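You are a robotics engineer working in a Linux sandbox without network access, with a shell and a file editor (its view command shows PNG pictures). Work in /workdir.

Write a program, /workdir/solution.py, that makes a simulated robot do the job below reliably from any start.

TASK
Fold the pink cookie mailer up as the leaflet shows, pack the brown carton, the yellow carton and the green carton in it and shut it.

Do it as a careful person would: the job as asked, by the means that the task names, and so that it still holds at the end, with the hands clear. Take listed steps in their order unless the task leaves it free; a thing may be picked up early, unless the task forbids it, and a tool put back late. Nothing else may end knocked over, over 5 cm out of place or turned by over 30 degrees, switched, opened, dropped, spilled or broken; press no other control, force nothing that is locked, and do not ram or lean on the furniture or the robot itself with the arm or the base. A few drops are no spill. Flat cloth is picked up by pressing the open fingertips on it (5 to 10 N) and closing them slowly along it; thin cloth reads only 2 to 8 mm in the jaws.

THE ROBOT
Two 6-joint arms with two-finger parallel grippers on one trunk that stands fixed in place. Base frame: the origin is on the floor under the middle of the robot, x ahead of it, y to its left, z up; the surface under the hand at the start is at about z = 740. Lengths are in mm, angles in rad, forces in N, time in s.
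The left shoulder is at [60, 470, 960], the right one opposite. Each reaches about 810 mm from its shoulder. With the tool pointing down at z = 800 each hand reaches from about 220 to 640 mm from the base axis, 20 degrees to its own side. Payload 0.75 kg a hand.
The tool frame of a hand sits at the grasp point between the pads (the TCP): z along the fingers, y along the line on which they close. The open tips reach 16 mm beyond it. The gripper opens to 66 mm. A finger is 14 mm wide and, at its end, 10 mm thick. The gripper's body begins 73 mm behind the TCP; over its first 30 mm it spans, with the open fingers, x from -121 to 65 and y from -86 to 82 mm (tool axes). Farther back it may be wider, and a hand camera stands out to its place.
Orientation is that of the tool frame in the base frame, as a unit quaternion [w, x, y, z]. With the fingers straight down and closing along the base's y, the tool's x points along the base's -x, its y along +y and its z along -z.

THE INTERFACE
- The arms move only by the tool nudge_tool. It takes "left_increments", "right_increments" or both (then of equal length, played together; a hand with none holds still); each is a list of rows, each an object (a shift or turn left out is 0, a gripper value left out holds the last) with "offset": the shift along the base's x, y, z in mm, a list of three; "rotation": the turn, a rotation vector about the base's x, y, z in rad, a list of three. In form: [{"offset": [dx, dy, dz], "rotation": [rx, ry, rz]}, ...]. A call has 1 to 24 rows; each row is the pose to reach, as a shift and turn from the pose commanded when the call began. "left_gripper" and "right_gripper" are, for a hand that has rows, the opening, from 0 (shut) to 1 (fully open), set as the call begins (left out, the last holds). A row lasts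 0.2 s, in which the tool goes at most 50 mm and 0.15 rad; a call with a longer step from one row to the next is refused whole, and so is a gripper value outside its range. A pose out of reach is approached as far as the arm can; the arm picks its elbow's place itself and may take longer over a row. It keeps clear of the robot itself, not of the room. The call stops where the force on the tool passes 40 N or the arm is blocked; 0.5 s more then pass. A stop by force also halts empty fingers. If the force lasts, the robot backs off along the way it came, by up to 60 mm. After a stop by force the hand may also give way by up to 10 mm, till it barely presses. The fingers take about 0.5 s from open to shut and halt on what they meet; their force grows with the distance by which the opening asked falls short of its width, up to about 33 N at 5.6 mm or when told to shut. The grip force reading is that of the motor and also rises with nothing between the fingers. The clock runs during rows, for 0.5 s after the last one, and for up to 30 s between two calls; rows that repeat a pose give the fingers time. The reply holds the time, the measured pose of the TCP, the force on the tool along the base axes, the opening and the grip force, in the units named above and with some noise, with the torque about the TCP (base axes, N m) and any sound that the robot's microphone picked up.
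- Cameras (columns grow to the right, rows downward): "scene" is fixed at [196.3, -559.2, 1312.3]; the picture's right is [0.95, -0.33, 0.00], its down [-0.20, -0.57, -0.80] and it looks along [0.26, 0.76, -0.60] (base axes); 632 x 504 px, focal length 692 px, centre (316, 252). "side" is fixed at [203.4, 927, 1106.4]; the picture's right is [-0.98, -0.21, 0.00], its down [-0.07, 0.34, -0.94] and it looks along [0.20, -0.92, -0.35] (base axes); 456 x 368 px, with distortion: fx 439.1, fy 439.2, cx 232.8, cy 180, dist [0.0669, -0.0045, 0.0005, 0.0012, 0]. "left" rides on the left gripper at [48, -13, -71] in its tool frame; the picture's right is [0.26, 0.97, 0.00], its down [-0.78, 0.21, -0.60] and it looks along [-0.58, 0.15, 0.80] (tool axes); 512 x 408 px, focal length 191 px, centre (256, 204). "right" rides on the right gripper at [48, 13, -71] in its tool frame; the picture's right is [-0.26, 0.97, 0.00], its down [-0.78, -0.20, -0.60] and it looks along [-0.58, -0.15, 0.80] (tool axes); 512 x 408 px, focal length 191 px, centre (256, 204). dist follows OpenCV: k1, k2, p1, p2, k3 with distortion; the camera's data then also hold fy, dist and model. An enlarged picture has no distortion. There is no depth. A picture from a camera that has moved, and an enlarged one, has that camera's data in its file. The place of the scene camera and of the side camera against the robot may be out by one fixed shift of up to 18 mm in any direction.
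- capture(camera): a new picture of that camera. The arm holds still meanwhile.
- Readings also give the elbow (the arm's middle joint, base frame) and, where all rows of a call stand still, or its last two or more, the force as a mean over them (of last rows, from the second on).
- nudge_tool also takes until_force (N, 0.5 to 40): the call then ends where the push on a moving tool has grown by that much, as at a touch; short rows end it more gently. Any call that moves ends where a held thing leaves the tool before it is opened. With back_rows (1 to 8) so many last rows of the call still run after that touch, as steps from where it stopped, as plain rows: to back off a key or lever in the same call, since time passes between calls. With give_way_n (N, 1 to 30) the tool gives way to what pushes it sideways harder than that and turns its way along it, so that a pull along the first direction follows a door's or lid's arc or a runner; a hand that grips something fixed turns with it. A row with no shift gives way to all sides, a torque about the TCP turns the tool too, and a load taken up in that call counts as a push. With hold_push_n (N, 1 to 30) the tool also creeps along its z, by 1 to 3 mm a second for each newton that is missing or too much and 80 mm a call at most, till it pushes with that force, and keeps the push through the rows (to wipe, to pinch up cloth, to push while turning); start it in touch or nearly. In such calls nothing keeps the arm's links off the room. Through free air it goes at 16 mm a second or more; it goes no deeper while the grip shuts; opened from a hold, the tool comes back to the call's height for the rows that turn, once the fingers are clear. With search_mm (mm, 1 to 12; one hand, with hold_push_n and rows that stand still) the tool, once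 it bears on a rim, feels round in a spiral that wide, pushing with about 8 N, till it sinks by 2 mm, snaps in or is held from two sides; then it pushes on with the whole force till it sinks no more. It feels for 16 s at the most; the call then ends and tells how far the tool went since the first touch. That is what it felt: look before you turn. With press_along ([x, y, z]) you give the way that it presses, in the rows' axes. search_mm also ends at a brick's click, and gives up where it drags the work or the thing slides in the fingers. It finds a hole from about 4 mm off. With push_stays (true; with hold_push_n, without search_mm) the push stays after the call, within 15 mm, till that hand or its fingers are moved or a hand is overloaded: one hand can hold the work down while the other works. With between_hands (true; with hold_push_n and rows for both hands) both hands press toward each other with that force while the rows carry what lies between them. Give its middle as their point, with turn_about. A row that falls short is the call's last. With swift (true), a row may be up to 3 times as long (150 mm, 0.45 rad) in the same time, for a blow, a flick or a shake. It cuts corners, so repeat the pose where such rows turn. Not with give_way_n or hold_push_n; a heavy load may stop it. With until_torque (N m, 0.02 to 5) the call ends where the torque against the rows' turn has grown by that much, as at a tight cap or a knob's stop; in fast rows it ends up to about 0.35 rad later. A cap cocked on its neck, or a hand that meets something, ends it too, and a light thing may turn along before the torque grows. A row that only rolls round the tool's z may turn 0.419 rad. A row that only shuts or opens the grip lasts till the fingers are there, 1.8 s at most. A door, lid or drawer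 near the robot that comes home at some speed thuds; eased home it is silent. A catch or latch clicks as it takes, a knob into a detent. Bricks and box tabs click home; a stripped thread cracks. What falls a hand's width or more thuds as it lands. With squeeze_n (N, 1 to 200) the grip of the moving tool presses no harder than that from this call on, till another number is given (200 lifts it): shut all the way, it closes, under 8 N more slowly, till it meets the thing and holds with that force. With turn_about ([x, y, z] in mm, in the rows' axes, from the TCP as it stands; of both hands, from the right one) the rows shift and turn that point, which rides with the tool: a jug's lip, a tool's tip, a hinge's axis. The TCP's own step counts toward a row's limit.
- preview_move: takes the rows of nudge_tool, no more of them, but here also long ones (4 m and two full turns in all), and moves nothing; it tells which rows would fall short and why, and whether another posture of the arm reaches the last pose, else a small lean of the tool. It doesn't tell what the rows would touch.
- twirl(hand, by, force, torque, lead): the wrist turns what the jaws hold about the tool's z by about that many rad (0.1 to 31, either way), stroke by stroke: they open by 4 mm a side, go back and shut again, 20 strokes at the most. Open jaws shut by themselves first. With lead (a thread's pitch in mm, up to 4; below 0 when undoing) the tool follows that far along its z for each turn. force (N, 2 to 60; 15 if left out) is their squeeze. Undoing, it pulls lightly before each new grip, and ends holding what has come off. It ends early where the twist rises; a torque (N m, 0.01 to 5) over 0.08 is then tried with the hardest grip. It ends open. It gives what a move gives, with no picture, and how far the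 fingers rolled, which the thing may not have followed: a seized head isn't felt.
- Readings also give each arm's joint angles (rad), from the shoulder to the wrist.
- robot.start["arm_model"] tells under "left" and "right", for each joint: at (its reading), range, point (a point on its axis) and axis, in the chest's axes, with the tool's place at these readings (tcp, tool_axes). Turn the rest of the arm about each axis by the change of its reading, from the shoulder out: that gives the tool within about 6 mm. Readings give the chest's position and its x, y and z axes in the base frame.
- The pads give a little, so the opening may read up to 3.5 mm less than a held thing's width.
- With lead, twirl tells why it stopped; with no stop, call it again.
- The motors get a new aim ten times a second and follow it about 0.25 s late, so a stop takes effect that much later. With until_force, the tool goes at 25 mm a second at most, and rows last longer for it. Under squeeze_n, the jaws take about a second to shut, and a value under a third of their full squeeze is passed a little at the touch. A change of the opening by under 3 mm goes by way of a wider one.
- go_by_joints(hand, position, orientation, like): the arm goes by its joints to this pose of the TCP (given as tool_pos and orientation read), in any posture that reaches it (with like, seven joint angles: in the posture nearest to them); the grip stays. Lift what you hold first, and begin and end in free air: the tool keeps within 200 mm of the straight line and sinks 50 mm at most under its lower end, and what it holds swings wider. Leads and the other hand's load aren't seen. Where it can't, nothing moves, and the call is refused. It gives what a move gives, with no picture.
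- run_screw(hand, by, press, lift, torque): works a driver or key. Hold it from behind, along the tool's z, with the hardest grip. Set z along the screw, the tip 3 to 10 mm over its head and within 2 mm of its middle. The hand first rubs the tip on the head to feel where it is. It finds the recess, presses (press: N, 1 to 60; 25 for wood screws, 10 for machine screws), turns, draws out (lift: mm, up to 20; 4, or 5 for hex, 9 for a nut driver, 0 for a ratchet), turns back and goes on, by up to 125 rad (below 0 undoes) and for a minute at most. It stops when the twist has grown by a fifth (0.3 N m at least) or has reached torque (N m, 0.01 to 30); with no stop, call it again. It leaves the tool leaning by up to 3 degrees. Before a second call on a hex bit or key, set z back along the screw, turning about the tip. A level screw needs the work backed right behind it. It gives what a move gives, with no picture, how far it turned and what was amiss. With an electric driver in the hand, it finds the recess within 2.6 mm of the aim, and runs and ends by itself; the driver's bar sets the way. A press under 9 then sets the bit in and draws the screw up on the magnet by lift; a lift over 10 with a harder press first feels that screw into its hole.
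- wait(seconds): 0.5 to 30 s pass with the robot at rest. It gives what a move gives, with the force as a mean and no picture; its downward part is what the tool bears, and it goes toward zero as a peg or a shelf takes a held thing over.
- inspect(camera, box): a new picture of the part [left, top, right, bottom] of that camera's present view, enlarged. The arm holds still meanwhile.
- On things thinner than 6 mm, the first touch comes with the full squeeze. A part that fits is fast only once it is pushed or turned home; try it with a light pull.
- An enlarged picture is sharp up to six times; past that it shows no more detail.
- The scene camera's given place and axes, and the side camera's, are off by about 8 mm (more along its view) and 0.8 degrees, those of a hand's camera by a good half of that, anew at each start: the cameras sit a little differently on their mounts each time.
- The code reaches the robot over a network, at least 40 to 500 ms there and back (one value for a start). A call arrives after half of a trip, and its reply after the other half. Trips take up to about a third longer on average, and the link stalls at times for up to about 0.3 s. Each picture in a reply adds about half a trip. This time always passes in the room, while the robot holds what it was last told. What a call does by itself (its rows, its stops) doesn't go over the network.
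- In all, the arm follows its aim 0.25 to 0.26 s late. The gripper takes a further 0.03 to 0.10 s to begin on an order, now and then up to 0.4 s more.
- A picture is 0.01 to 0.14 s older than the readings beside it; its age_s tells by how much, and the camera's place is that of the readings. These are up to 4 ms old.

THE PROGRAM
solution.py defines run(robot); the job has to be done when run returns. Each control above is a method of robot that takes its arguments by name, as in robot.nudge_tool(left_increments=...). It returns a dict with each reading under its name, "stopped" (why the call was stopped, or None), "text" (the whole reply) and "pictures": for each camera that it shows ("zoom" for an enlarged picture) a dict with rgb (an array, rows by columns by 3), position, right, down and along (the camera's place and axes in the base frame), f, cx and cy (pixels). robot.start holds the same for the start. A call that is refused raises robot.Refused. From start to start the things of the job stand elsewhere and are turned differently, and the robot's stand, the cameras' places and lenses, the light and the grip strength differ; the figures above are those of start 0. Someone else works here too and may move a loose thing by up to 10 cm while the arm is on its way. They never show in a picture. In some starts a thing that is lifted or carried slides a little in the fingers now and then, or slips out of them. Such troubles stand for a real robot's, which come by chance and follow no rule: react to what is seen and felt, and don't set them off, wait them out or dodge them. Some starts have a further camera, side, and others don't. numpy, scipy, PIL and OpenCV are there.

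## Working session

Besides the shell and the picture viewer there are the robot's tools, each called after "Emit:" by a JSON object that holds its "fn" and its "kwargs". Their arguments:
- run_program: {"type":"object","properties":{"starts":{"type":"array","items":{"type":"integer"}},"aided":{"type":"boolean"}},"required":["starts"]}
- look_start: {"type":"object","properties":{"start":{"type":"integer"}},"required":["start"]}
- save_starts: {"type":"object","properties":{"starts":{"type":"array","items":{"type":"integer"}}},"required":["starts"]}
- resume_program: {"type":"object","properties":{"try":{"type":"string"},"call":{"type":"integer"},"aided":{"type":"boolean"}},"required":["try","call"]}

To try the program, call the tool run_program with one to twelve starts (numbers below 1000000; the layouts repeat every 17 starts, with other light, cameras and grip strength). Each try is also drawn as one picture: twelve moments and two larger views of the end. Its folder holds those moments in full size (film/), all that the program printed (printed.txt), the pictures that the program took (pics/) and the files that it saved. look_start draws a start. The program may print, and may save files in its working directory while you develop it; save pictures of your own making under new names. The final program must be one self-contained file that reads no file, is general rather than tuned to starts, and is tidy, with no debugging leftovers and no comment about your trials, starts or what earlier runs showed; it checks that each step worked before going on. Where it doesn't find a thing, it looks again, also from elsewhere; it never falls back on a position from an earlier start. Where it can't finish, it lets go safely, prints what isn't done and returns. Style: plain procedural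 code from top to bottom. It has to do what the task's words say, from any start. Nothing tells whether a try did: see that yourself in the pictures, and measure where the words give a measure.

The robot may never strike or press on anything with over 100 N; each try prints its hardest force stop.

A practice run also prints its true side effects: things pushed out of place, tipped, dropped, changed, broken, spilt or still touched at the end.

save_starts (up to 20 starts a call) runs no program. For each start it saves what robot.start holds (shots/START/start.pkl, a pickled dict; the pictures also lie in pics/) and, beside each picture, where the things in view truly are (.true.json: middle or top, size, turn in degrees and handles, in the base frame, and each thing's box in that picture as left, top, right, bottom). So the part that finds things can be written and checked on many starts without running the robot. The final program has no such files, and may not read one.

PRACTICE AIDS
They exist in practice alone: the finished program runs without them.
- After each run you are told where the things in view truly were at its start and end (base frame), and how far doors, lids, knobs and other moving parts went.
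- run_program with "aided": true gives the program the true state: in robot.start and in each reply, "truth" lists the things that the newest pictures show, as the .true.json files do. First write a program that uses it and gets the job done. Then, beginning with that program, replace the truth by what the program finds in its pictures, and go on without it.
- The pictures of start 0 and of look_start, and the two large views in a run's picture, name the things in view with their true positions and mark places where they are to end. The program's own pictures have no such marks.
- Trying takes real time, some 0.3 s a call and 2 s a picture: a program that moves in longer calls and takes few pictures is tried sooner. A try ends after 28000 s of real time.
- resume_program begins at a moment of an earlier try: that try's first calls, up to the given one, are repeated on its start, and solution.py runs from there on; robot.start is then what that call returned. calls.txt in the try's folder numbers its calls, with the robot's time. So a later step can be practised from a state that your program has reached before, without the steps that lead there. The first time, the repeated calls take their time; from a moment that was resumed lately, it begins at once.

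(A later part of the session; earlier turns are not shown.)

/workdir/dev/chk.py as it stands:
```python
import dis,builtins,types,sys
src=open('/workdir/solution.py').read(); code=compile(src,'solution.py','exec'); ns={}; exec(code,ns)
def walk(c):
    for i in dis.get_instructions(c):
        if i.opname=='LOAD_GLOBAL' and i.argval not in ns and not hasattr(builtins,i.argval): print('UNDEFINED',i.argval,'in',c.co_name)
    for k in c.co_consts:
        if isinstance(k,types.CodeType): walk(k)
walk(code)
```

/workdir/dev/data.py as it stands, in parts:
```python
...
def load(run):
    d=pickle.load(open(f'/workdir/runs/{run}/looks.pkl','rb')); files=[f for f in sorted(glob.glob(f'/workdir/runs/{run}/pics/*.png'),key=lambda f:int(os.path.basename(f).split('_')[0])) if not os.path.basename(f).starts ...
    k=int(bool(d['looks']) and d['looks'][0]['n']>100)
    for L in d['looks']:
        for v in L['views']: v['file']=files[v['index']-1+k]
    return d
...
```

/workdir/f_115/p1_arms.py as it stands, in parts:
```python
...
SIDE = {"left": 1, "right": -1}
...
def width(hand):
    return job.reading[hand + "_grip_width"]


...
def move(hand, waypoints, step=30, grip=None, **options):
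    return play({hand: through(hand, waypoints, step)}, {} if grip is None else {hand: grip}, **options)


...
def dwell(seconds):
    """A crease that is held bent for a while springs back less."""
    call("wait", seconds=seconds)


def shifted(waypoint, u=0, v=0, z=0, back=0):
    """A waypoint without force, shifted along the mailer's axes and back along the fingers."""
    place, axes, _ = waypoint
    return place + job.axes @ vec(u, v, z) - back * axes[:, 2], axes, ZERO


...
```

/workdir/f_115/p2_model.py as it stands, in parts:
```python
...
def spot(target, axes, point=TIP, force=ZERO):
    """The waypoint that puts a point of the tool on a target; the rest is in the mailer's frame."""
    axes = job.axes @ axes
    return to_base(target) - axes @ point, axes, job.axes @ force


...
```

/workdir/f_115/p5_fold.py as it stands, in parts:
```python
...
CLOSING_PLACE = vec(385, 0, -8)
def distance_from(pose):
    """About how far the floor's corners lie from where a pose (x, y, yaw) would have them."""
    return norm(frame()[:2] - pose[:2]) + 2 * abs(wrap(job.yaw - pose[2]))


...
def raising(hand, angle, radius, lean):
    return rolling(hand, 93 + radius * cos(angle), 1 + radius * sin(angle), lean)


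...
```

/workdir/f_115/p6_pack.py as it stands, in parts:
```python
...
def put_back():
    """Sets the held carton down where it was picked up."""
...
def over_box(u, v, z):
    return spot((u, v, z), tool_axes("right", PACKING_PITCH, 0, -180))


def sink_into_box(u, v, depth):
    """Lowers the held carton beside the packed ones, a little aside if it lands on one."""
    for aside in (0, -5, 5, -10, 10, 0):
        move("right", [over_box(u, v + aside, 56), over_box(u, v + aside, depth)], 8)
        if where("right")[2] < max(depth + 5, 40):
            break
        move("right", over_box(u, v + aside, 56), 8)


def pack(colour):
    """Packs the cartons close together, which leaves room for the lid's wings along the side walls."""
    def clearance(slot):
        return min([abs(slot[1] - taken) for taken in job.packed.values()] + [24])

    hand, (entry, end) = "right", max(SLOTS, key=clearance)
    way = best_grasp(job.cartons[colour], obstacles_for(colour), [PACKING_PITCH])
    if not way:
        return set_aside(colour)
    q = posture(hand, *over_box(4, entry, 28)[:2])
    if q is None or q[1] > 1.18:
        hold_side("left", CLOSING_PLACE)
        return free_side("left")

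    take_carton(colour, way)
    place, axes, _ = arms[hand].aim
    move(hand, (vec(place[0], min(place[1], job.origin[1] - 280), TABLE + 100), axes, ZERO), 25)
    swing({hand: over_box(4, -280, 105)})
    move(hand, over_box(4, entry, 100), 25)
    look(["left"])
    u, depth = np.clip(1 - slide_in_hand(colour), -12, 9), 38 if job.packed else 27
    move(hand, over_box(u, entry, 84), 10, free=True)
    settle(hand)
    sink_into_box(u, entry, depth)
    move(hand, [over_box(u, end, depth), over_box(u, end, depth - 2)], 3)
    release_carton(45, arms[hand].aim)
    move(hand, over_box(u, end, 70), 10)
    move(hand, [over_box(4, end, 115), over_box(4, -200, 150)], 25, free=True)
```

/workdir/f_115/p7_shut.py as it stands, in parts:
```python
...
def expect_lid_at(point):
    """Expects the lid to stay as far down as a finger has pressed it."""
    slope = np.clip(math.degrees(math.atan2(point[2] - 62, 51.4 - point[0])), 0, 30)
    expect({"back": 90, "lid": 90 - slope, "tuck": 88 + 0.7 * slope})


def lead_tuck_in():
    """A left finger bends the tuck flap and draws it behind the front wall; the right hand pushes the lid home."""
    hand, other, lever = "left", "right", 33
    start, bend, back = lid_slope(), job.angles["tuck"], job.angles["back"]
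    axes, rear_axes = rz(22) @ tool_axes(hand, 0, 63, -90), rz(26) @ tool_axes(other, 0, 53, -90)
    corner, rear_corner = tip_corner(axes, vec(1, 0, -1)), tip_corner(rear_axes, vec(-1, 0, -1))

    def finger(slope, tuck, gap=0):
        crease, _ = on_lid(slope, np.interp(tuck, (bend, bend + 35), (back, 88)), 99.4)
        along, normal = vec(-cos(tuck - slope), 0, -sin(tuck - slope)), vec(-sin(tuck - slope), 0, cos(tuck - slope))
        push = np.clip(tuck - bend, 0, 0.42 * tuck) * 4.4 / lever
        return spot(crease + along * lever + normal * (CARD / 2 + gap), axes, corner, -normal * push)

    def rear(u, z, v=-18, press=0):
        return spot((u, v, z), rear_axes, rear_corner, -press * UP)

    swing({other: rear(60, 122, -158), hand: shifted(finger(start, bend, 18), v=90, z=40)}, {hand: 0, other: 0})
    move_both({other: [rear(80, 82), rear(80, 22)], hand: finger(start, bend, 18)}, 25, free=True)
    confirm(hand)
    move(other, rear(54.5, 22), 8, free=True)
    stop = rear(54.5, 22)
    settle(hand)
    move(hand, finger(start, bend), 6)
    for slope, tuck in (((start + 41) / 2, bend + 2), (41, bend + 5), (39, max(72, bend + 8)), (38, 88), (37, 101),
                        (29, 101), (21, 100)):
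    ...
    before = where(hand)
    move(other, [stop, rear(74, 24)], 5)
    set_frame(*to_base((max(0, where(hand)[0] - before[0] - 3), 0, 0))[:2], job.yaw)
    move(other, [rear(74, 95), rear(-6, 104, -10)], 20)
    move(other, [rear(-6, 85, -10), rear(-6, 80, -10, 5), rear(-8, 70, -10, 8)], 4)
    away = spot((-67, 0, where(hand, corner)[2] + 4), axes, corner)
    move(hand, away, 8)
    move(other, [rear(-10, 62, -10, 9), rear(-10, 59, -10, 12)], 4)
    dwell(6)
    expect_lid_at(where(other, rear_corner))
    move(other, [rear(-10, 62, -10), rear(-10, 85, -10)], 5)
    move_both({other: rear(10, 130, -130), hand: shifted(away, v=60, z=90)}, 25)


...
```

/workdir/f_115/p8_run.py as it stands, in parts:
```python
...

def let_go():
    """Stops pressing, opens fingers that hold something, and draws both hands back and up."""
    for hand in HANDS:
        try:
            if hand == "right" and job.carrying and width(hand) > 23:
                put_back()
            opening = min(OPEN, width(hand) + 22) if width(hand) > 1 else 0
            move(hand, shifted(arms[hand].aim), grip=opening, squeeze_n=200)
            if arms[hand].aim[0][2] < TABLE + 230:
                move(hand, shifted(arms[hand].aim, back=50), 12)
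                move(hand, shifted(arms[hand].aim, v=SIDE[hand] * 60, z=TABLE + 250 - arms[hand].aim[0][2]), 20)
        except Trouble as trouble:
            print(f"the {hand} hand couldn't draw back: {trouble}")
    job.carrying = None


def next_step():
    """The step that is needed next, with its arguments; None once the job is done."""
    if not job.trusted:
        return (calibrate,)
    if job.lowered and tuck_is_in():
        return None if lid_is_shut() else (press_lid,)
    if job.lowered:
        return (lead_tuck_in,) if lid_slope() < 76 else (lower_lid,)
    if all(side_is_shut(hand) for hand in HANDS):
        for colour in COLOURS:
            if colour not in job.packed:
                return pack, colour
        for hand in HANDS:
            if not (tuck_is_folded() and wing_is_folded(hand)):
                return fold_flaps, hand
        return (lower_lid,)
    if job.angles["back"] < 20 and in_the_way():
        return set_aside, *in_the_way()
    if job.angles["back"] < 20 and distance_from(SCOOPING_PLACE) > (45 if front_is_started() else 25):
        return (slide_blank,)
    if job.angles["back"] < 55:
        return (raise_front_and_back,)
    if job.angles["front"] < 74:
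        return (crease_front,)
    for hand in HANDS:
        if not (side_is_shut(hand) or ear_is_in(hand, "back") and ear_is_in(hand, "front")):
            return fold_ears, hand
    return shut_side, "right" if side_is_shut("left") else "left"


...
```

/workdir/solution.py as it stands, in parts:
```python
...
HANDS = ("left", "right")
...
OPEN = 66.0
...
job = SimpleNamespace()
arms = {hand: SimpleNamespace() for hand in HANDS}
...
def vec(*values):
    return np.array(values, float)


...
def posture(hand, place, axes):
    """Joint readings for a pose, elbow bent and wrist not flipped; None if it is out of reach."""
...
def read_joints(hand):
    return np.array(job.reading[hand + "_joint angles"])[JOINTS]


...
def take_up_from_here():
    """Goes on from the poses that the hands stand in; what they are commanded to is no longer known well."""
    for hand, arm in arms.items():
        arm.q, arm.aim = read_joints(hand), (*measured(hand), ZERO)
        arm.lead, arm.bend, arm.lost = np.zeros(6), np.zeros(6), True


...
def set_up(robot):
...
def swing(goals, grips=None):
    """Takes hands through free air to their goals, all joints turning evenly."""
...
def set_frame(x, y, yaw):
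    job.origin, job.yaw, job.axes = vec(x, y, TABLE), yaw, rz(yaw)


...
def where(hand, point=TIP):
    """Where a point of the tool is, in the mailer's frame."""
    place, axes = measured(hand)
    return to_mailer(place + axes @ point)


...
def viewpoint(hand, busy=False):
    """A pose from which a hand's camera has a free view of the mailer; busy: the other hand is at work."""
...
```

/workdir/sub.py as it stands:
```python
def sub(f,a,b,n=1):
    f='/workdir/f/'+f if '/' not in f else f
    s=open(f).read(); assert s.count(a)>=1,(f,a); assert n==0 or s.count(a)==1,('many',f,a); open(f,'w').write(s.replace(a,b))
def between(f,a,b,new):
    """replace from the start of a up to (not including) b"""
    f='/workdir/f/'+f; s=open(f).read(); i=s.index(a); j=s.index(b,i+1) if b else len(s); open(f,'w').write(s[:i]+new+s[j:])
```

```bash
cd /workdir; for s in 50 47 22; do echo "== $s"; grep -E "press_down|scoop_front|stopped" runs/115_start$s/trace.txt | head -n 14 | sed -E 's/<raise_front_and_back:[0-9]+//; s/ +/ /g; s/ w[0-9.]+//g' | cut -c1-190; done; echo; grep -E "lead_tuck_in" runs/115_start44/trace.txt | tail -n 12 | sed -E 's/ +/ /g; s/<_?[a-z_]+:[0-9]+//' | cut -c1-170
```

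```text
== 50
153 t329 press_down:1392 l tip[ 9.1 -15.3 64.3] err[-3. 3.2 9.1] F[1.1 0.4 2. ] 
154 t330 press_down:1392 l tip[ 10.9 -17.2 55.1] err[-1.4 1.4 -0.2] F[ 0.9 -0.5 1.1] 
157 t333 press_down:1394 l tip[ 10. -18. 18.] err[-2.4 0.6 -0.2] F[-2.6 2.9 1. ] 
158 t335 press_down:1395 l tip[ 9.5 -17.8 9.1] err[-2.9 0.8 -1.2] F[ 1.7 -6.7 14. ] 
163 t342 scoop_front:1517 r tip[-87.3 -36.9 77.8] err[ 1.1 -1.2 1.7] F[-4.4 -3.5 1.8] 
164 t344 scoop_front:1518 r tip[-83.6 -37. 13.3] err[ 0.7 -1.4 0.1] F[-5.1 -4.1 1.6] 
165 t346 scoop_front:1519 r tip[-82.4 -36.3 9.3] err[ 0.9 -0.7 0.1] F[-3.7 -3.2 2.1] 
166 t347 scoop_front:1522 r tip[-83.3 -37.2 4.5] err[ 0. -1.6 -2.6] F[4.4 2.2 8.9] 
167 t349 scoop_front:1523 l tip[ 8.5 -15.7 8.8] err[-3.6 1.7 -1.4] F[ 8.8 -3.9 15.1] r tip[-77.9 -38.1 3.9] err[-1.5 -2.4 -3.2] F[-6.3 2.7 18. ] 
168 t353 scoop_front:1528 l tip[ 8. -16.2 11.5] err[-4. 1.3 1.2] F[-1.6 1.3 1.5] r tip[-66.1 -36.9 36.6] err[-22.1 3.9 -21.4] F[1.6 1.3 0. ] stopped in row 14 (left hand): the force on the t
183 t379 press_down:1392 l tip[ 10.6 -15.6 65.5] err[-1.7 3. 10.2] F[-1.2 3.4 1.8] 
184 t380 press_down:1392 l tip[ 12.4 -19. 55.6] err[ 0.1 -0.3 0.3] F[-1.4 2.6 2.1] 
187 t383 press_down:1394 l tip[ 13.5 -19.4 19.6] err[ 1.2 -0.6 1.2] F[-2.4 3.2 2. ] 
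188 t385 press_down:1395 l tip[ 13. -17.7 8.8] err[ 0.7 1. -1.5] F[ 2.3 -5.3 11.2] 
== 47
141 t298 press_down:1392 l tip[ 8.9 -13.7 73.5] err[-3.2 4.7 18.2] F[ 0.6 -0.4 1.7] 
142 t300 press_down:1392 l tip[ 11.1 -16.7 53.3] err[-1.2 1.8 -1.9] F[-0. -0.3 1.6] 
145 t303 press_down:1394 l tip[ 10.6 -18.7 17. ] err[-1.8 -0.1 -1.2] F[-1.8 3.3 2.4] 
146 t306 press_down:1395 l tip[ 10.1 -18.1 7.5] err[-2.3 0.4 -2.7] F[ 1.6 -5.4 12.5] 
151 t314 scoop_front:1517 r tip[-88.3 -36. 78.8] err[ 0.3 -0.5 2.6] F[-5.3 -2.8 0.3] 
152 t317 scoop_front:1518 r tip[-82.4 -36.6 14.2] err[ 2.1 -1.1 1. ] F[-4.1 -2.6 2.6] 
153 t319 scoop_front:1519 r tip[-82.5 -35.8 9.8] err[ 1. -0.3 0.6] F[-2.7 -2.5 1.7] 
154 t320 scoop_front:1522 r tip[-84.1 -36.4 4.3] err[-0.7 -0.8 -2.9] F[-0.8 -0.3 5.7] 
155 t323 scoop_front:1523 l tip[ 9.2 -17.7 7.2] err[-2.8 1.4 -3.1] F[ 9.4 -4.7 13.3] r tip[-80.1 -36.4 3.8] err[-3.6 -0.9 -3.5] F[-5.8 6.9 17.4] 
156 t325 scoop_front:1528 l tip[ 7.5 -17.6 9.7] err[-4.5 1.5 -0.6] F[-1.7 1.7 1.2] r tip[-76.9 -36. 16.6] err[-32.9 4.6 -41.6] F[ 0.7 -0.6 0.5] stopped in row 7 (left hand): the force on the
171 t356 press_down:1392 l tip[ 5.9 -11.4 73.2] err[-6.4 7.2 17.9] F[-1.8 3.1 2.3] 
172 t357 press_down:1392 l tip[ 11.9 -18.5 56.4] err[-0.4 0.2 1. ] F[-1.8 3.2 0.9] 
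175 t361 press_down:1394 l tip[ 14.1 -19.4 18.3] err[ 1.8 -0.7 -0.1] F[-1.8 1.5 2.5] 
176 t363 press_down:1395 l tip[ 12.8 -15.3 7.7] err[ 0.5 3.3 -2.6] F[ 0.9 -4.1 13.4] 
== 22
117 t218 press_down:1392 l tip[ 8.7 -16.7 66.4] err[-3.6 1.8 11.2] F[-1.9 2.8 1.8] 
118 t219 press_down:1392 l tip[ 10.4 -19.5 56.4] err[-2. -0.9 1.2] F[-1.2 3.3 1.7] 
121 t221 press_down:1394 l tip[ 9.2 -19.4 19.1] err[-3.2 -0.8 0.9] F[-2. 4.1 3.4] 
122 t224 press_down:1395 l tip[ 7.9 -16. 6.9] err[-4.5 2.4 -3.2] F[ 1.1 -0.7 15. ] 
127 t230 scoop_front:1517 r tip[-84.5 -36.9 77.8] err[ 4.2 -1.3 1.6] F[-4.5 -4. 0.7] 
128 t233 scoop_front:1518 r tip[-82. -36.3 14.9] err[ 2.6 -0.8 1.7] F[-4.9 -3.7 1.4] 
129 t234 scoop_front:1519 r tip[-81.8 -35.8 9.9] err[ 1.7 -0.4 0.7] F[-3.6 -4.3 1.7] 
130 t236 settle:384<scoop_front:1520 r tip[-84.4 -35.3 8.7] err[-0.9 0.3 -0.5] F[-4.4 -4.5 2.3] 
131 t237 scoop_front:1522 r tip[-84.4 -35.2 6.9] err[-0.9 0.3 -0.3] F[ 2.9 0.8 10.4] 
132 t239 scoop_front:1523 l tip[ 8.4 -16.4 7. ] err[-4.7 2.9 -3.2] F[ 8.9 -3.8 13.4] r tip[-78.6 -36.4 5.6] err[-2. -0.9 -1.6] F[-4. 3.7 24.4] 
133 t243 scoop_front:1528 l tip[ 9.9 -16. 7.7] err[-3.2 3.2 -2.5] F[ 0.1 1.3 11.2] r tip[-39.6 -47.3 52.3] err[ 4.3 -6.6 -5.8] F[-5.3 -4.3 0.5] 
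134 t246 scoop_front:1530 l tip[ 7.9 -17.1 7.7] err[-5.2 2.2 -2.5] F[ 4.4 0.5 10.1] r tip[ -1.9 -57.7 39.1] err[ 8.6 -10.1 -2.1] F[-7.3 -4.8 1.1] 
135 t249 scoop_front:1531 l tip[ 8.6 -17.9 8.2] err[-4.5 1.4 -2. ] F[-3.3 0.1 5.4] r tip[-78. -33.7 103.3] err[-1.2 1.8 -2.9] F[ 0.2 -1.1 -3.1] 
140 t256 scoop_front:1517 r tip[-89.6 -35.8 75.2] err[-0.8 -0.2 -1. ] F[-5.1 -3.4 1.7] 

624 t1134 lead_tuck_in:2179 l tip[-54.1 -4.2 104.6] err[1. 2.4 2.3] F[-5.8 1.8 4.4] w0.0 r tip[ 58.1 -10.5 28.4] err[-3.2 -0.5 0.7] F[6.7 1.8 1.1] w0.0 
625 t1136 lead_tuck_in:2179 l tip[-46.1 -1.7 98.2] err[3.3 4.8 1.9] F[-5.3 1. 4.8] w0.0 r tip[56.6 -9.4 28.6] err[-4.7 0.5 1. ] F[5. 0. 2.6] w0.0 
626 t1137 lead_tuck_in:2179 l tip[-46.3 -2. 88. ] err[6.3 4.6 5.1] F[-1.9 -0.8 4.8] w0.0 r tip[56.1 -9.9 28. ] err[-5.1 0.1 0.4] F[5.5 0.2 2. ] w0.0 
627 t1138 lead_tuck_in:2179 l tip[-49.9 -2.8 75.3] err[4.7 3.8 6.2] F[-7. 4.5 7.4] w0.0 r tip[ 57.2 -10.4 28. ] err[-4.1 -0.5 0.4] F[ 3.7 -3.9 3.4] w0.0 
629 t1140 lead_tuck_in:2185 r tip[ 81. -10.6 30.5] err[ 0.1 -0.7 0.9] F[-5.1 -5. 2.4] w0.0 
631 t1143 lead_tuck_in:2187 r tip[ 0.4 -1.2 106.6] err[-0.5 0.8 -3. ] F[ 4.9 5.1 -2.8] w0.0 
633 t1147 lead_tuck_in:2188 r tip[-0.8 0.7 87.7] err[ 0.3 2.5 11.9] F[-1.1 -4.3 17.3] w0.0 
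635 t1149 lead_tuck_in:2190 l tip[-75.8 -6. 75.8] err[-1. 0.6 0.2] F[ 4.1 -2.4 -4.2] w0.0 
637 t1151 lead_tuck_in:2191 r tip[ 2.3 2.5 86.5] err[ 5.2 4.1 21.6] F[ 2.4 -4.3 24.3] w0.0 
639 t1158 dwell:389 
640 t1160 lead_tuck_in:2194 r tip[-2.7 -1.7 90.3] err[ 0.5 0.3 -0.3] F[ 4.2 5.4 -2.8] w0.0 
642 t1162 lead_tuck_in:2195 l tip[-73.5 53.9 166.6] err[1.3 0.5 1. ] F[ 4.3 -2.7 -3. ] w0.0 r tip[ 17.3 -121.2 134.7] err[ 0.6 0.8 -0.9] F[ 3.7 2.8 -2.7] w0.0 
```

```bash
cd /workdir; cat f/p?_*.py > solution.py; cat >> solution.py <<'E'


import pickle, traceback
np.set_printoptions(precision=2, suppress=True, linewidth=200)
_call = call
def show(tag):
    print(tag, 'R', read_joints('right'), where('right').round(), 'L', read_joints('left'), where('left').round())
def call(control, **a):
    r = _call(control, **a)
    x = ' | '.join(l for l in r['text'].split('\n') if l and not l.startswith(('t:', 'left_', 'right_', 'chest', 'left joints', 'right joints', 'stops so')))
    if 'left_tool_pos' in r: show(f'{control} {len(a.get("right_increments", []))}')
    print('    ', x[:420])
    return r
def run(robot):
    s = pickle.load(open('/workdir/shots/2/start.pkl', 'rb'))
    set_up(SimpleNamespace(start=s))
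    job.robot, job.reading = robot, robot.start
    job.chest = np.array(robot.start.get('chest position', job.chest), float)
    job.carrying, job.lowered, job.cartons, job.packed, job.trusted = None, False, {}, {}, []
    set_frame(386, 27, 2)
    print(robot.start['text'][-400:])
    take_up_from_here(); show('start')
    print('goal', {h: posture(h, *viewpoint(h)[:2]) for h in HANDS})
    for mode in ('both', 'right', 'folded', 'folded'):
        print('==', mode)
        try:
            if mode == 'folded':
                arms['right'].q = arms['right'].q + max(0, 0.6 - arms['right'].q[2]) * vec(0, -0.5, 1, 0, -0.5, 0)
            hands = HANDS if mode == 'both' else ['right']
            swing({h: viewpoint(h) for h in hands}, {h: OPEN for h in hands})
            print('ok'); break
        except Trouble as t:
            print('trouble', t)
E
python3 dev/chk.py
```

```text
(no output)
```

Emit:
{"fn": "resume_program", "kwargs": {"try": "116_start206", "call": 436, "aided": true}}

```text
start 206: the program ran to its end; ended at 781 s after 3 calls; force stops 0; side effects: none; picture: runs/117_start206/film.png
truly, at the start (base frame, mm): pink cookie mailer middle [308.0, 140.0, 741.0], turned -82.0 degrees; brown carton middle [571.0, -67.0, 754.0], turned -69.0 degrees; pink cookie mailer inside top [312.0, 141.0, 743.0], turned -82.0 degrees; yellow carton middle [465.0, -67.0, 754.0], turned -70.0 degrees; green carton middle [393.0, -176.0, 754.0], turned -76.0 degrees; pink cookie mailer back wall middle [388.0, 151.0, 741.0], turned to -0.0 degrees (shut 90.0, open 0.0); pink cookie mailer left back ear middle [371.0, 262.0, 741.0], turned to 0.0 degrees (shut 90.0, open 0.0); pink cookie mailer lid middle [466.0, 162.0, 741.0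], turned to -0.0 degrees (shut 90.0, open 0.0); pink cookie mailer left lid wing middle [452.0, 264.0, 741.0], turned to 0.0 degrees (shut 90.0, open 0.0); pink cookie mailer left outer wall middle [291.0, 261.0, 741.0], turned to -0.0 degrees (shut 90.0, open 0.0); pink cookie mailer left wall top middle [286.0, 293.0, 741.0], turned to -0.0 degrees (shut 90.0, open 0.0); pink cookie mailer right inner wall middle [334.0, -44.0, 741.0], turned to -0.0 degrees (shut 90.0, open 0.0); pink cookie mailer right wall top middle [329.0, -13.0, 741.0], turned to -0.0 degrees (shut 90.0, open 0.0); pink cookie mailer left inner wall middle [282.0, 325.0, 741.0], turned to -0.0 degrees (shut 90.0, open 0.0); pink cookie mailer front wall middle [228.0, 129.0, 741.0], turned to 0.0 degrees (shut 90.0, open 0.0); pink cookie mailer right back ear middle [402.0, 40.0, 741.0], turned to 0.0 degrees (shut 90.0, open 0.0)
truly, at the end (base frame, mm): pink cookie mailer middle [325.0, 141.0, 741.0], turned -63.0 degrees; brown carton middle [385.0, 60.0, 757.0], turned -88.0 degrees; pink cookie mailer inside top [329.0, 143.0, 743.0], turned -63.0 degrees; yellow carton middle [565.0, -251.0, 754.0], turned -90.0 degrees; green carton middle [386.0, -252.0, 754.0], turned -90.0 degrees; pink cookie mailer back wall middle [397.0, 178.0, 742.0], turned to 0.0 degrees (shut 90.0, open 0.0); pink cookie mailer front wall middle [254.0, 104.0, 742.0], turned to 0.2 degrees (shut 90.0, open 0.0); pink cookie mailer right front ear middle [306.0, 5.0, 742.0], turned to 0.2 degrees (shut 90.0, open 0.0); pink cookie mailer right inner wall middle [410.0, -25.0, 742.0], turned to 0.1 degrees (shut 90.0, open 0.0); pink cookie mailer right wall top middle [396.0, 3.0, 742.0], turned to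 -0.1 degrees (shut 90.0, open 0.0); pink cookie mailer right outer wall middle [381.0, 32.0, 742.0], turned to 0.0 degrees (shut 90.0, open 0.0); pink cookie mailer left outer wall middle [270.0, 250.0, 742.0], turned to 0.1 degrees (shut 90.0, open 0.0); pink cookie mailer right back ear middle [447.0, 77.0, 742.0], turned to 0.0 degrees (shut 90.0, open 0.0); pink cookie mailer left back ear middle [345.0, 277.0, 742.0], turned to 0.6 degrees (shut 90.0, open 0.0); pink cookie mailer left front ear middle [204.0, 205.0, 742.0], turned to 0.1 degrees (shut 90.0, open 0.0); pink cookie mailer lid middle [467.0, 213.0, 742.0], turned to 0.1 degrees (shut 90.0, open 0.0)
truly, parts that move: pink cookie mailer back wall turns from 90 (shut) to 0 (open) degrees: -0 at the start, -0.1 to 0.1 on the way, 0 at the end; pink cookie mailer left back ear turns from 90 (shut) to 0 (open) degrees: 0 at the start, 0 to 0.6 on the way, 0.6 at the end; pink cookie mailer lid turns from 90 (shut) to 0 (open) degrees: -0 at the start, -0.1 to 0.1 on the way, 0.1 at the end; pink cookie mailer left lid wing turns from 90 (shut) to 0 (open) degrees: 0 at the start, 0 to 0.1 on the way, 0.1 at the end; pink cookie mailer left outer wall turns from 90 (shut) to 0 (open) degrees: -0 at the start, -0 to 0.6 on the way, 0.1 at the end; pink cookie mailer left wall top turns from 90 (shut) to 0 (open) degrees: -0 at the start, -0 to 0.4 on the way, 0.1 at the end; pink cookie mailer right inner wall turns from 90 (shut) to 0 (open) degrees: -0 at the start, -0 to 0.3 on the way, 0.1 at the end; pink cookie mailer right wall top turns from 90 (shut) to 0 (open) degrees: -0 at the start, -0.4 to -0 on the way, -0.1 at the end
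: 0.0
right_joint angles: [1.131, 1.155, 0.0, 0.227, -0.283, 1.625, -2.063]
right_elbow: [186.4, -202.4, 1026.1]
right hand out of reach, approached as far as the arm can: row 3 (row 3: the arm is stretched; short by 10.0 mm and 0.0 rad)
right joints allow a turn about the tool's z of: [5.061, -0.873]
chest position: [0.1, 0.1, 960.0]
chest axes: [[1.0, 0.0, 0.0], [0.0, 1.0, 0.0], [0.0, 0.0, 1.0]]
start R [ 1.13  1.16  0.23 -0.28  1.62 -2.06] [ -7.  39. 140.] L [ 0.21  0.12  1.94  0.94  1.08 -1.79] [ 36. 211. 223.]
goal {'left': array([ 0.86, -0.02,  1.99,  0.08,  0.65, -0.15]), 'right': array([ 0.95,  0.11,  1.83,  0.01,  0.68, -0.01])}
== both
go_by_joints 0 R [ 1.13  1.16  0.23 -0.28  1.63 -2.06] [ -7.  39. 140.] L [ 0.21  0.12  1.94  0.94  1.08 -1.8 ] [ 37. 210. 224.]
     
go_by_joints 0 R [ 1.13  1.15  0.24 -0.28  1.62 -2.06] [ -7.  39. 138.] L [ 0.21  0.12  1.94  0.94  1.08 -1.8 ] [ 37. 210. 224.]
     
nudge_tool 19 R [ 0.95  0.12  1.81  0.01  0.69 -0.02] [ -52. -102.  220.] L [ 0.86 -0.01  1.98  0.08  0.65 -0.15] [-44. 106. 219.]
     
ok
```

```bash
cd /workdir; python3 - <<'E'
from sub import *
sub('p6_pack.py','''    q = posture(hand, *over_box(4, entry, 28)[:2])
    if q is None or q[1] > 1.18:
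''','''    if not reaches_into_box(entry) and distance_from(CLOSING_PLACE) > 12:
''')
sub('p6_pack.py','''def sink_into_box(''','''def reaches_into_box(v):
    postures = [posture("right", *over_box(9, v, z)[:2]) for z in (28, 100)]
    return all(q is not None and q[1] < 1.19 and q[2] > 0.44 for q in postures)


def sink_into_box(''')
sub('p6_pack.py','''    move(hand, [over_box(4, end, 115), over_box(4, -200, 150)], 25, free=True)''',
'''    move(hand, [over_box(4, min(end, 20), 112), over_box(4, -200, 150)], 25, free=True)''')
between('p8_run.py','def let_go():','def next_step():','''def open_fingers(hand):
    """Stops pressing, and opens fingers that hold something."""
    if hand == "right" and job.carrying and width(hand) > 23:
        put_back()
    opening = min(OPEN, width(hand) + 22) if width(hand) > 1 else 0
    move(hand, shifted(arms[hand].aim), grip=opening, squeeze_n=200)


def back_off(hand):
    if where(hand)[2] < 215:
        move(hand, shifted(arms[hand].aim, back=50), 12)


def rise(hand):
    """Takes a hand up and to its own side of the mailer."""
    _, v, z = where(hand)
    if z < 215:
        move(hand, shifted(arms[hand].aim, v=SIDE[hand] * np.clip(80 - SIDE[hand] * v, 60, 140), z=236 - z), 20)


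def let_go():
    for hand, motion in itertools.product(HANDS, (open_fingers, back_off, rise)):
        try:
            motion(hand)
        except Trouble as trouble:
            print(f"the {hand} hand couldn't draw back: {trouble}")
    job.carrying = None


''')
sub('p7_shut.py','''    swing({other: rear(60, 122, -158)''','''    def front(u, push=0):
        return spot((u, 0, 40), axes, corner, vec(push, 0, 0))

    swing({other: rear(60, 122, -158)''')
sub('p7_shut.py','''    dwell(6)
    expect_lid_at(where(other, rear_corner))
''','''    move(hand, [front(-67), front(-53), front(-53, 5)], 4)
    dwell(5)
    expect_lid_at(where(other, rear_corner))
    move(hand, [front(-53), front(-70)], 6)
''')
sub('p7_shut.py','''    """A left finger bends the tuck flap and draws it behind the front wall; the right hand pushes the lid home."""
''','''    """A left finger bends the tuck flap and draws it behind the front wall; the right hand pushes the lid home.

    The flap presses the front wall out on its way in, so the finger then pushes that upright again.
    """
''')
E
sed -n 1,12p sub.py; sed -n 1,45p f/p8_run.py; grep -n "^def where" -A6 f/*.py;  grep -n "^def spot" -A8 f/*.py; ./mk.sh final; awk 'length>120{print FILENAME": "FNR": "$0}' f/p?_*.py; FROM=pack timeout 300 python3 dev/mock2.py 8 2>&1 | tail -n 40 | cut -c1-200
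```

```text
def sub(f,a,b,n=1):
    f='/workdir/f/'+f if '/' not in f else f
    s=open(f).read(); assert s.count(a)>=1,(f,a); assert n==0 or s.count(a)==1,('many',f,a); open(f,'w').write(s.replace(a,b))
def between(f,a,b,new):
    """replace from the start of a up to (not including) b"""
    f='/workdir/f/'+f; s=open(f).read(); i=s.index(a); j=s.index(b,i+1) if b else len(s); open(f,'w').write(s[:i]+new+s[j:])


# ---------------------------------------------------------------- the job

TRIES = 7


def open_fingers(hand):
    """Stops pressing, and opens fingers that hold something."""
    if hand == "right" and job.carrying and width(hand) > 23:
        put_back()
    opening = min(OPEN, width(hand) + 22) if width(hand) > 1 else 0
    move(hand, shifted(arms[hand].aim), grip=opening, squeeze_n=200)


def back_off(hand):
    if where(hand)[2] < 215:
        move(hand, shifted(arms[hand].aim, back=50), 12)


def rise(hand):
    """Takes a hand up and to its own side of the mailer."""
    _, v, z = where(hand)
    if z < 215:
        move(hand, shifted(arms[hand].aim, v=SIDE[hand] * np.clip(80 - SIDE[hand] * v, 60, 140), z=236 - z), 20)


def let_go():
    for hand, motion in itertools.product(HANDS, (open_fingers, back_off, rise)):
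        try:
            motion(hand)
        except Trouble as trouble:
            print(f"the {hand} hand couldn't draw back: {trouble}")
    job.carrying = None


def next_step():
    """The step that is needed next, with its arguments; None once the job is done."""
    if not job.trusted:
        return (calibrate,)
    if job.lowered and tuck_is_in():
        return None if lid_is_shut() else (press_lid,)
    if job.lowered:
        return (lead_tuck_in,) if lid_slope() < 76 else (lower_lid,)
    if all(side_is_shut(hand) for hand in HANDS):
f/p2_model.py:102:def where(hand, point=TIP):
f/p2_model.py-103-    """Where a point of the tool is, in the mailer's frame."""
f/p2_model.py-104-    place, axes = measured(hand)
f/p2_model.py-105-    return to_mailer(place + axes @ point)
f/p2_model.py-106-
f/p2_model.py-107-
f/p2_model.py-108-# ---------------------------------------------------------------- the hand's bulk
f/p2_model.py:96:def spot(target, axes, point=TIP, force=ZERO):
f/p2_model.py-97-    """The waypoint that puts a point of the tool on a target; the rest is in the mailer's frame."""
f/p2_model.py-98-    axes = job.axes @ axes
f/p2_model.py-99-    return to_base(target) - axes @ point, axes, job.axes @ force
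f/p2_model.py-100-
f/p2_model.py-101-
f/p2_model.py-102-def where(hand, point=TIP):
f/p2_model.py-103-    """Where a point of the tool is, in the mailer's frame."""
f/p2_model.py-104-    place, axes = measured(hand)
f/p5_fold.py: 393:     move(hand, [raising(hand, *way) for way in ((40, 88, 45), (55, 88, 45), (70, 88, 30), (85, 88, 12), (95, 86, 0))], 8)
0 calibrate () 
12 set_aside ('green', 'brown', 'yellow') 
50 set_aside ('brown', 'yellow') 
83 set_aside ('yellow',) 
123 slide_blank () {'brown': [380.0, -250.0, 0.0], 'yellow': [470.0, -250.0, 0.0], 'green': [560.0, -250.0, 0.0]}
152 raise_front_and_back () 
266 crease_front () 
298 fold_ears ('left',) 
349 fold_ears ('right',) 
401 shut_side ('left',) 
531 shut_side ('right',) 
652 pack ('brown',) 
   REACH sink_into_box:1979<pack:2007 right 7 8 [1.13, 1.14, 0.64, -0.3, 1.24, -1.93]
700 pack ('yellow',) 
748 pack ('green',) 
784 fold_flaps ('left',) 
   fr fold_tuck:2065<fold_flaps:2100 l:tip-tuck -5@0/6
   fr fold_wing:2080<fold_flaps:2103 l:finger-Lwing 2@8/9
      fold_wing:2082<fold_flaps:2103 l:rail-Lwing 1@2/3
849 fold_flaps ('right',) 
   fr fold_wing:2080<fold_flaps:2103 r:finger-Rwing 2@8/9
      fold_wing:2082<fold_flaps:2103 r:rail-Rwing 1@2/3
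892 lower_lid () 
   fr lower_lid:2137 l:finger-front -4@0/1 l:tip-front 0@0/1
      lower_lid:2139 r:body-tuck -18@18/19 r:rail-tuck -13@18/19 r:rail-lid -12@18/19 r:cam-Rwing -9@18/19
      lower_lid:2140 r:rail-tuck -13@2/18 r:body-tuck -12@0/18 r:cam-Rwing -7@0/18 r:rail-lid -6@0/18
917 lead_tuck_in () 
   fr lead_tuck_in:2182 r:finger-lid -4@3/4 r:finger-back -4@3/4 r:tip-back -2@3/4 r:rail-lid -1@3/4
      lead_tuck_in:2189 r:rail-lid -1@0/5 r:rail-Rwing 0@0/5
      lead_tuck_in:2189 r:rail-lid -1@0/5 r:rail-Rwing 0@0/5
      lead_tuck_in:2189 r:rail-lid -1@0/2 r:rail-Rwing 0@0/2
      lead_tuck_in:2189 r:rail-lid -1@0/2 r:rail-Rwing 0@0/2
      lead_tuck_in:2189 r:rail-lid -1@0/2 r:rail-Rwing 0@0/2 l:rail-tuck 0@0/2
      lead_tuck_in:2189 r:rail-lid -1@0/3 r:rail-Rwing 0@0/3
963 press_lid () 
      press_lid:2226 l:rail-lid -6@10/11 l:rail-tuck -1@10/11 l:rail-Lwing -1@10/11
      press_lid:2227 l:rail-lid -7@1/2 l:rail-tuck -2@1/2 l:rail-Lwing -2@1/2
The mailer is folded, packed and shut.
mock time 985 s, calls 443, pics 11
```

```bash
cd /workdir; python3 - <<'E'
from sub import *
sub('p5_fold.py','''    move(hand, [raising(hand, *way) for way in ((40, 88, 45), (55, 88, 45), (70, 88, 30), (85, 88, 12), (95, 86, 0))], 8)
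''','''    rising = ((40, 88, 45), (55, 88, 45), (70, 88, 30), (85, 88, 12), (95, 86, 0))
    move(hand, [raising(hand, *way) for way in rising], 8)
''')
E
./mk.sh final; cp -r f f_118
```

```text
(no output)
```

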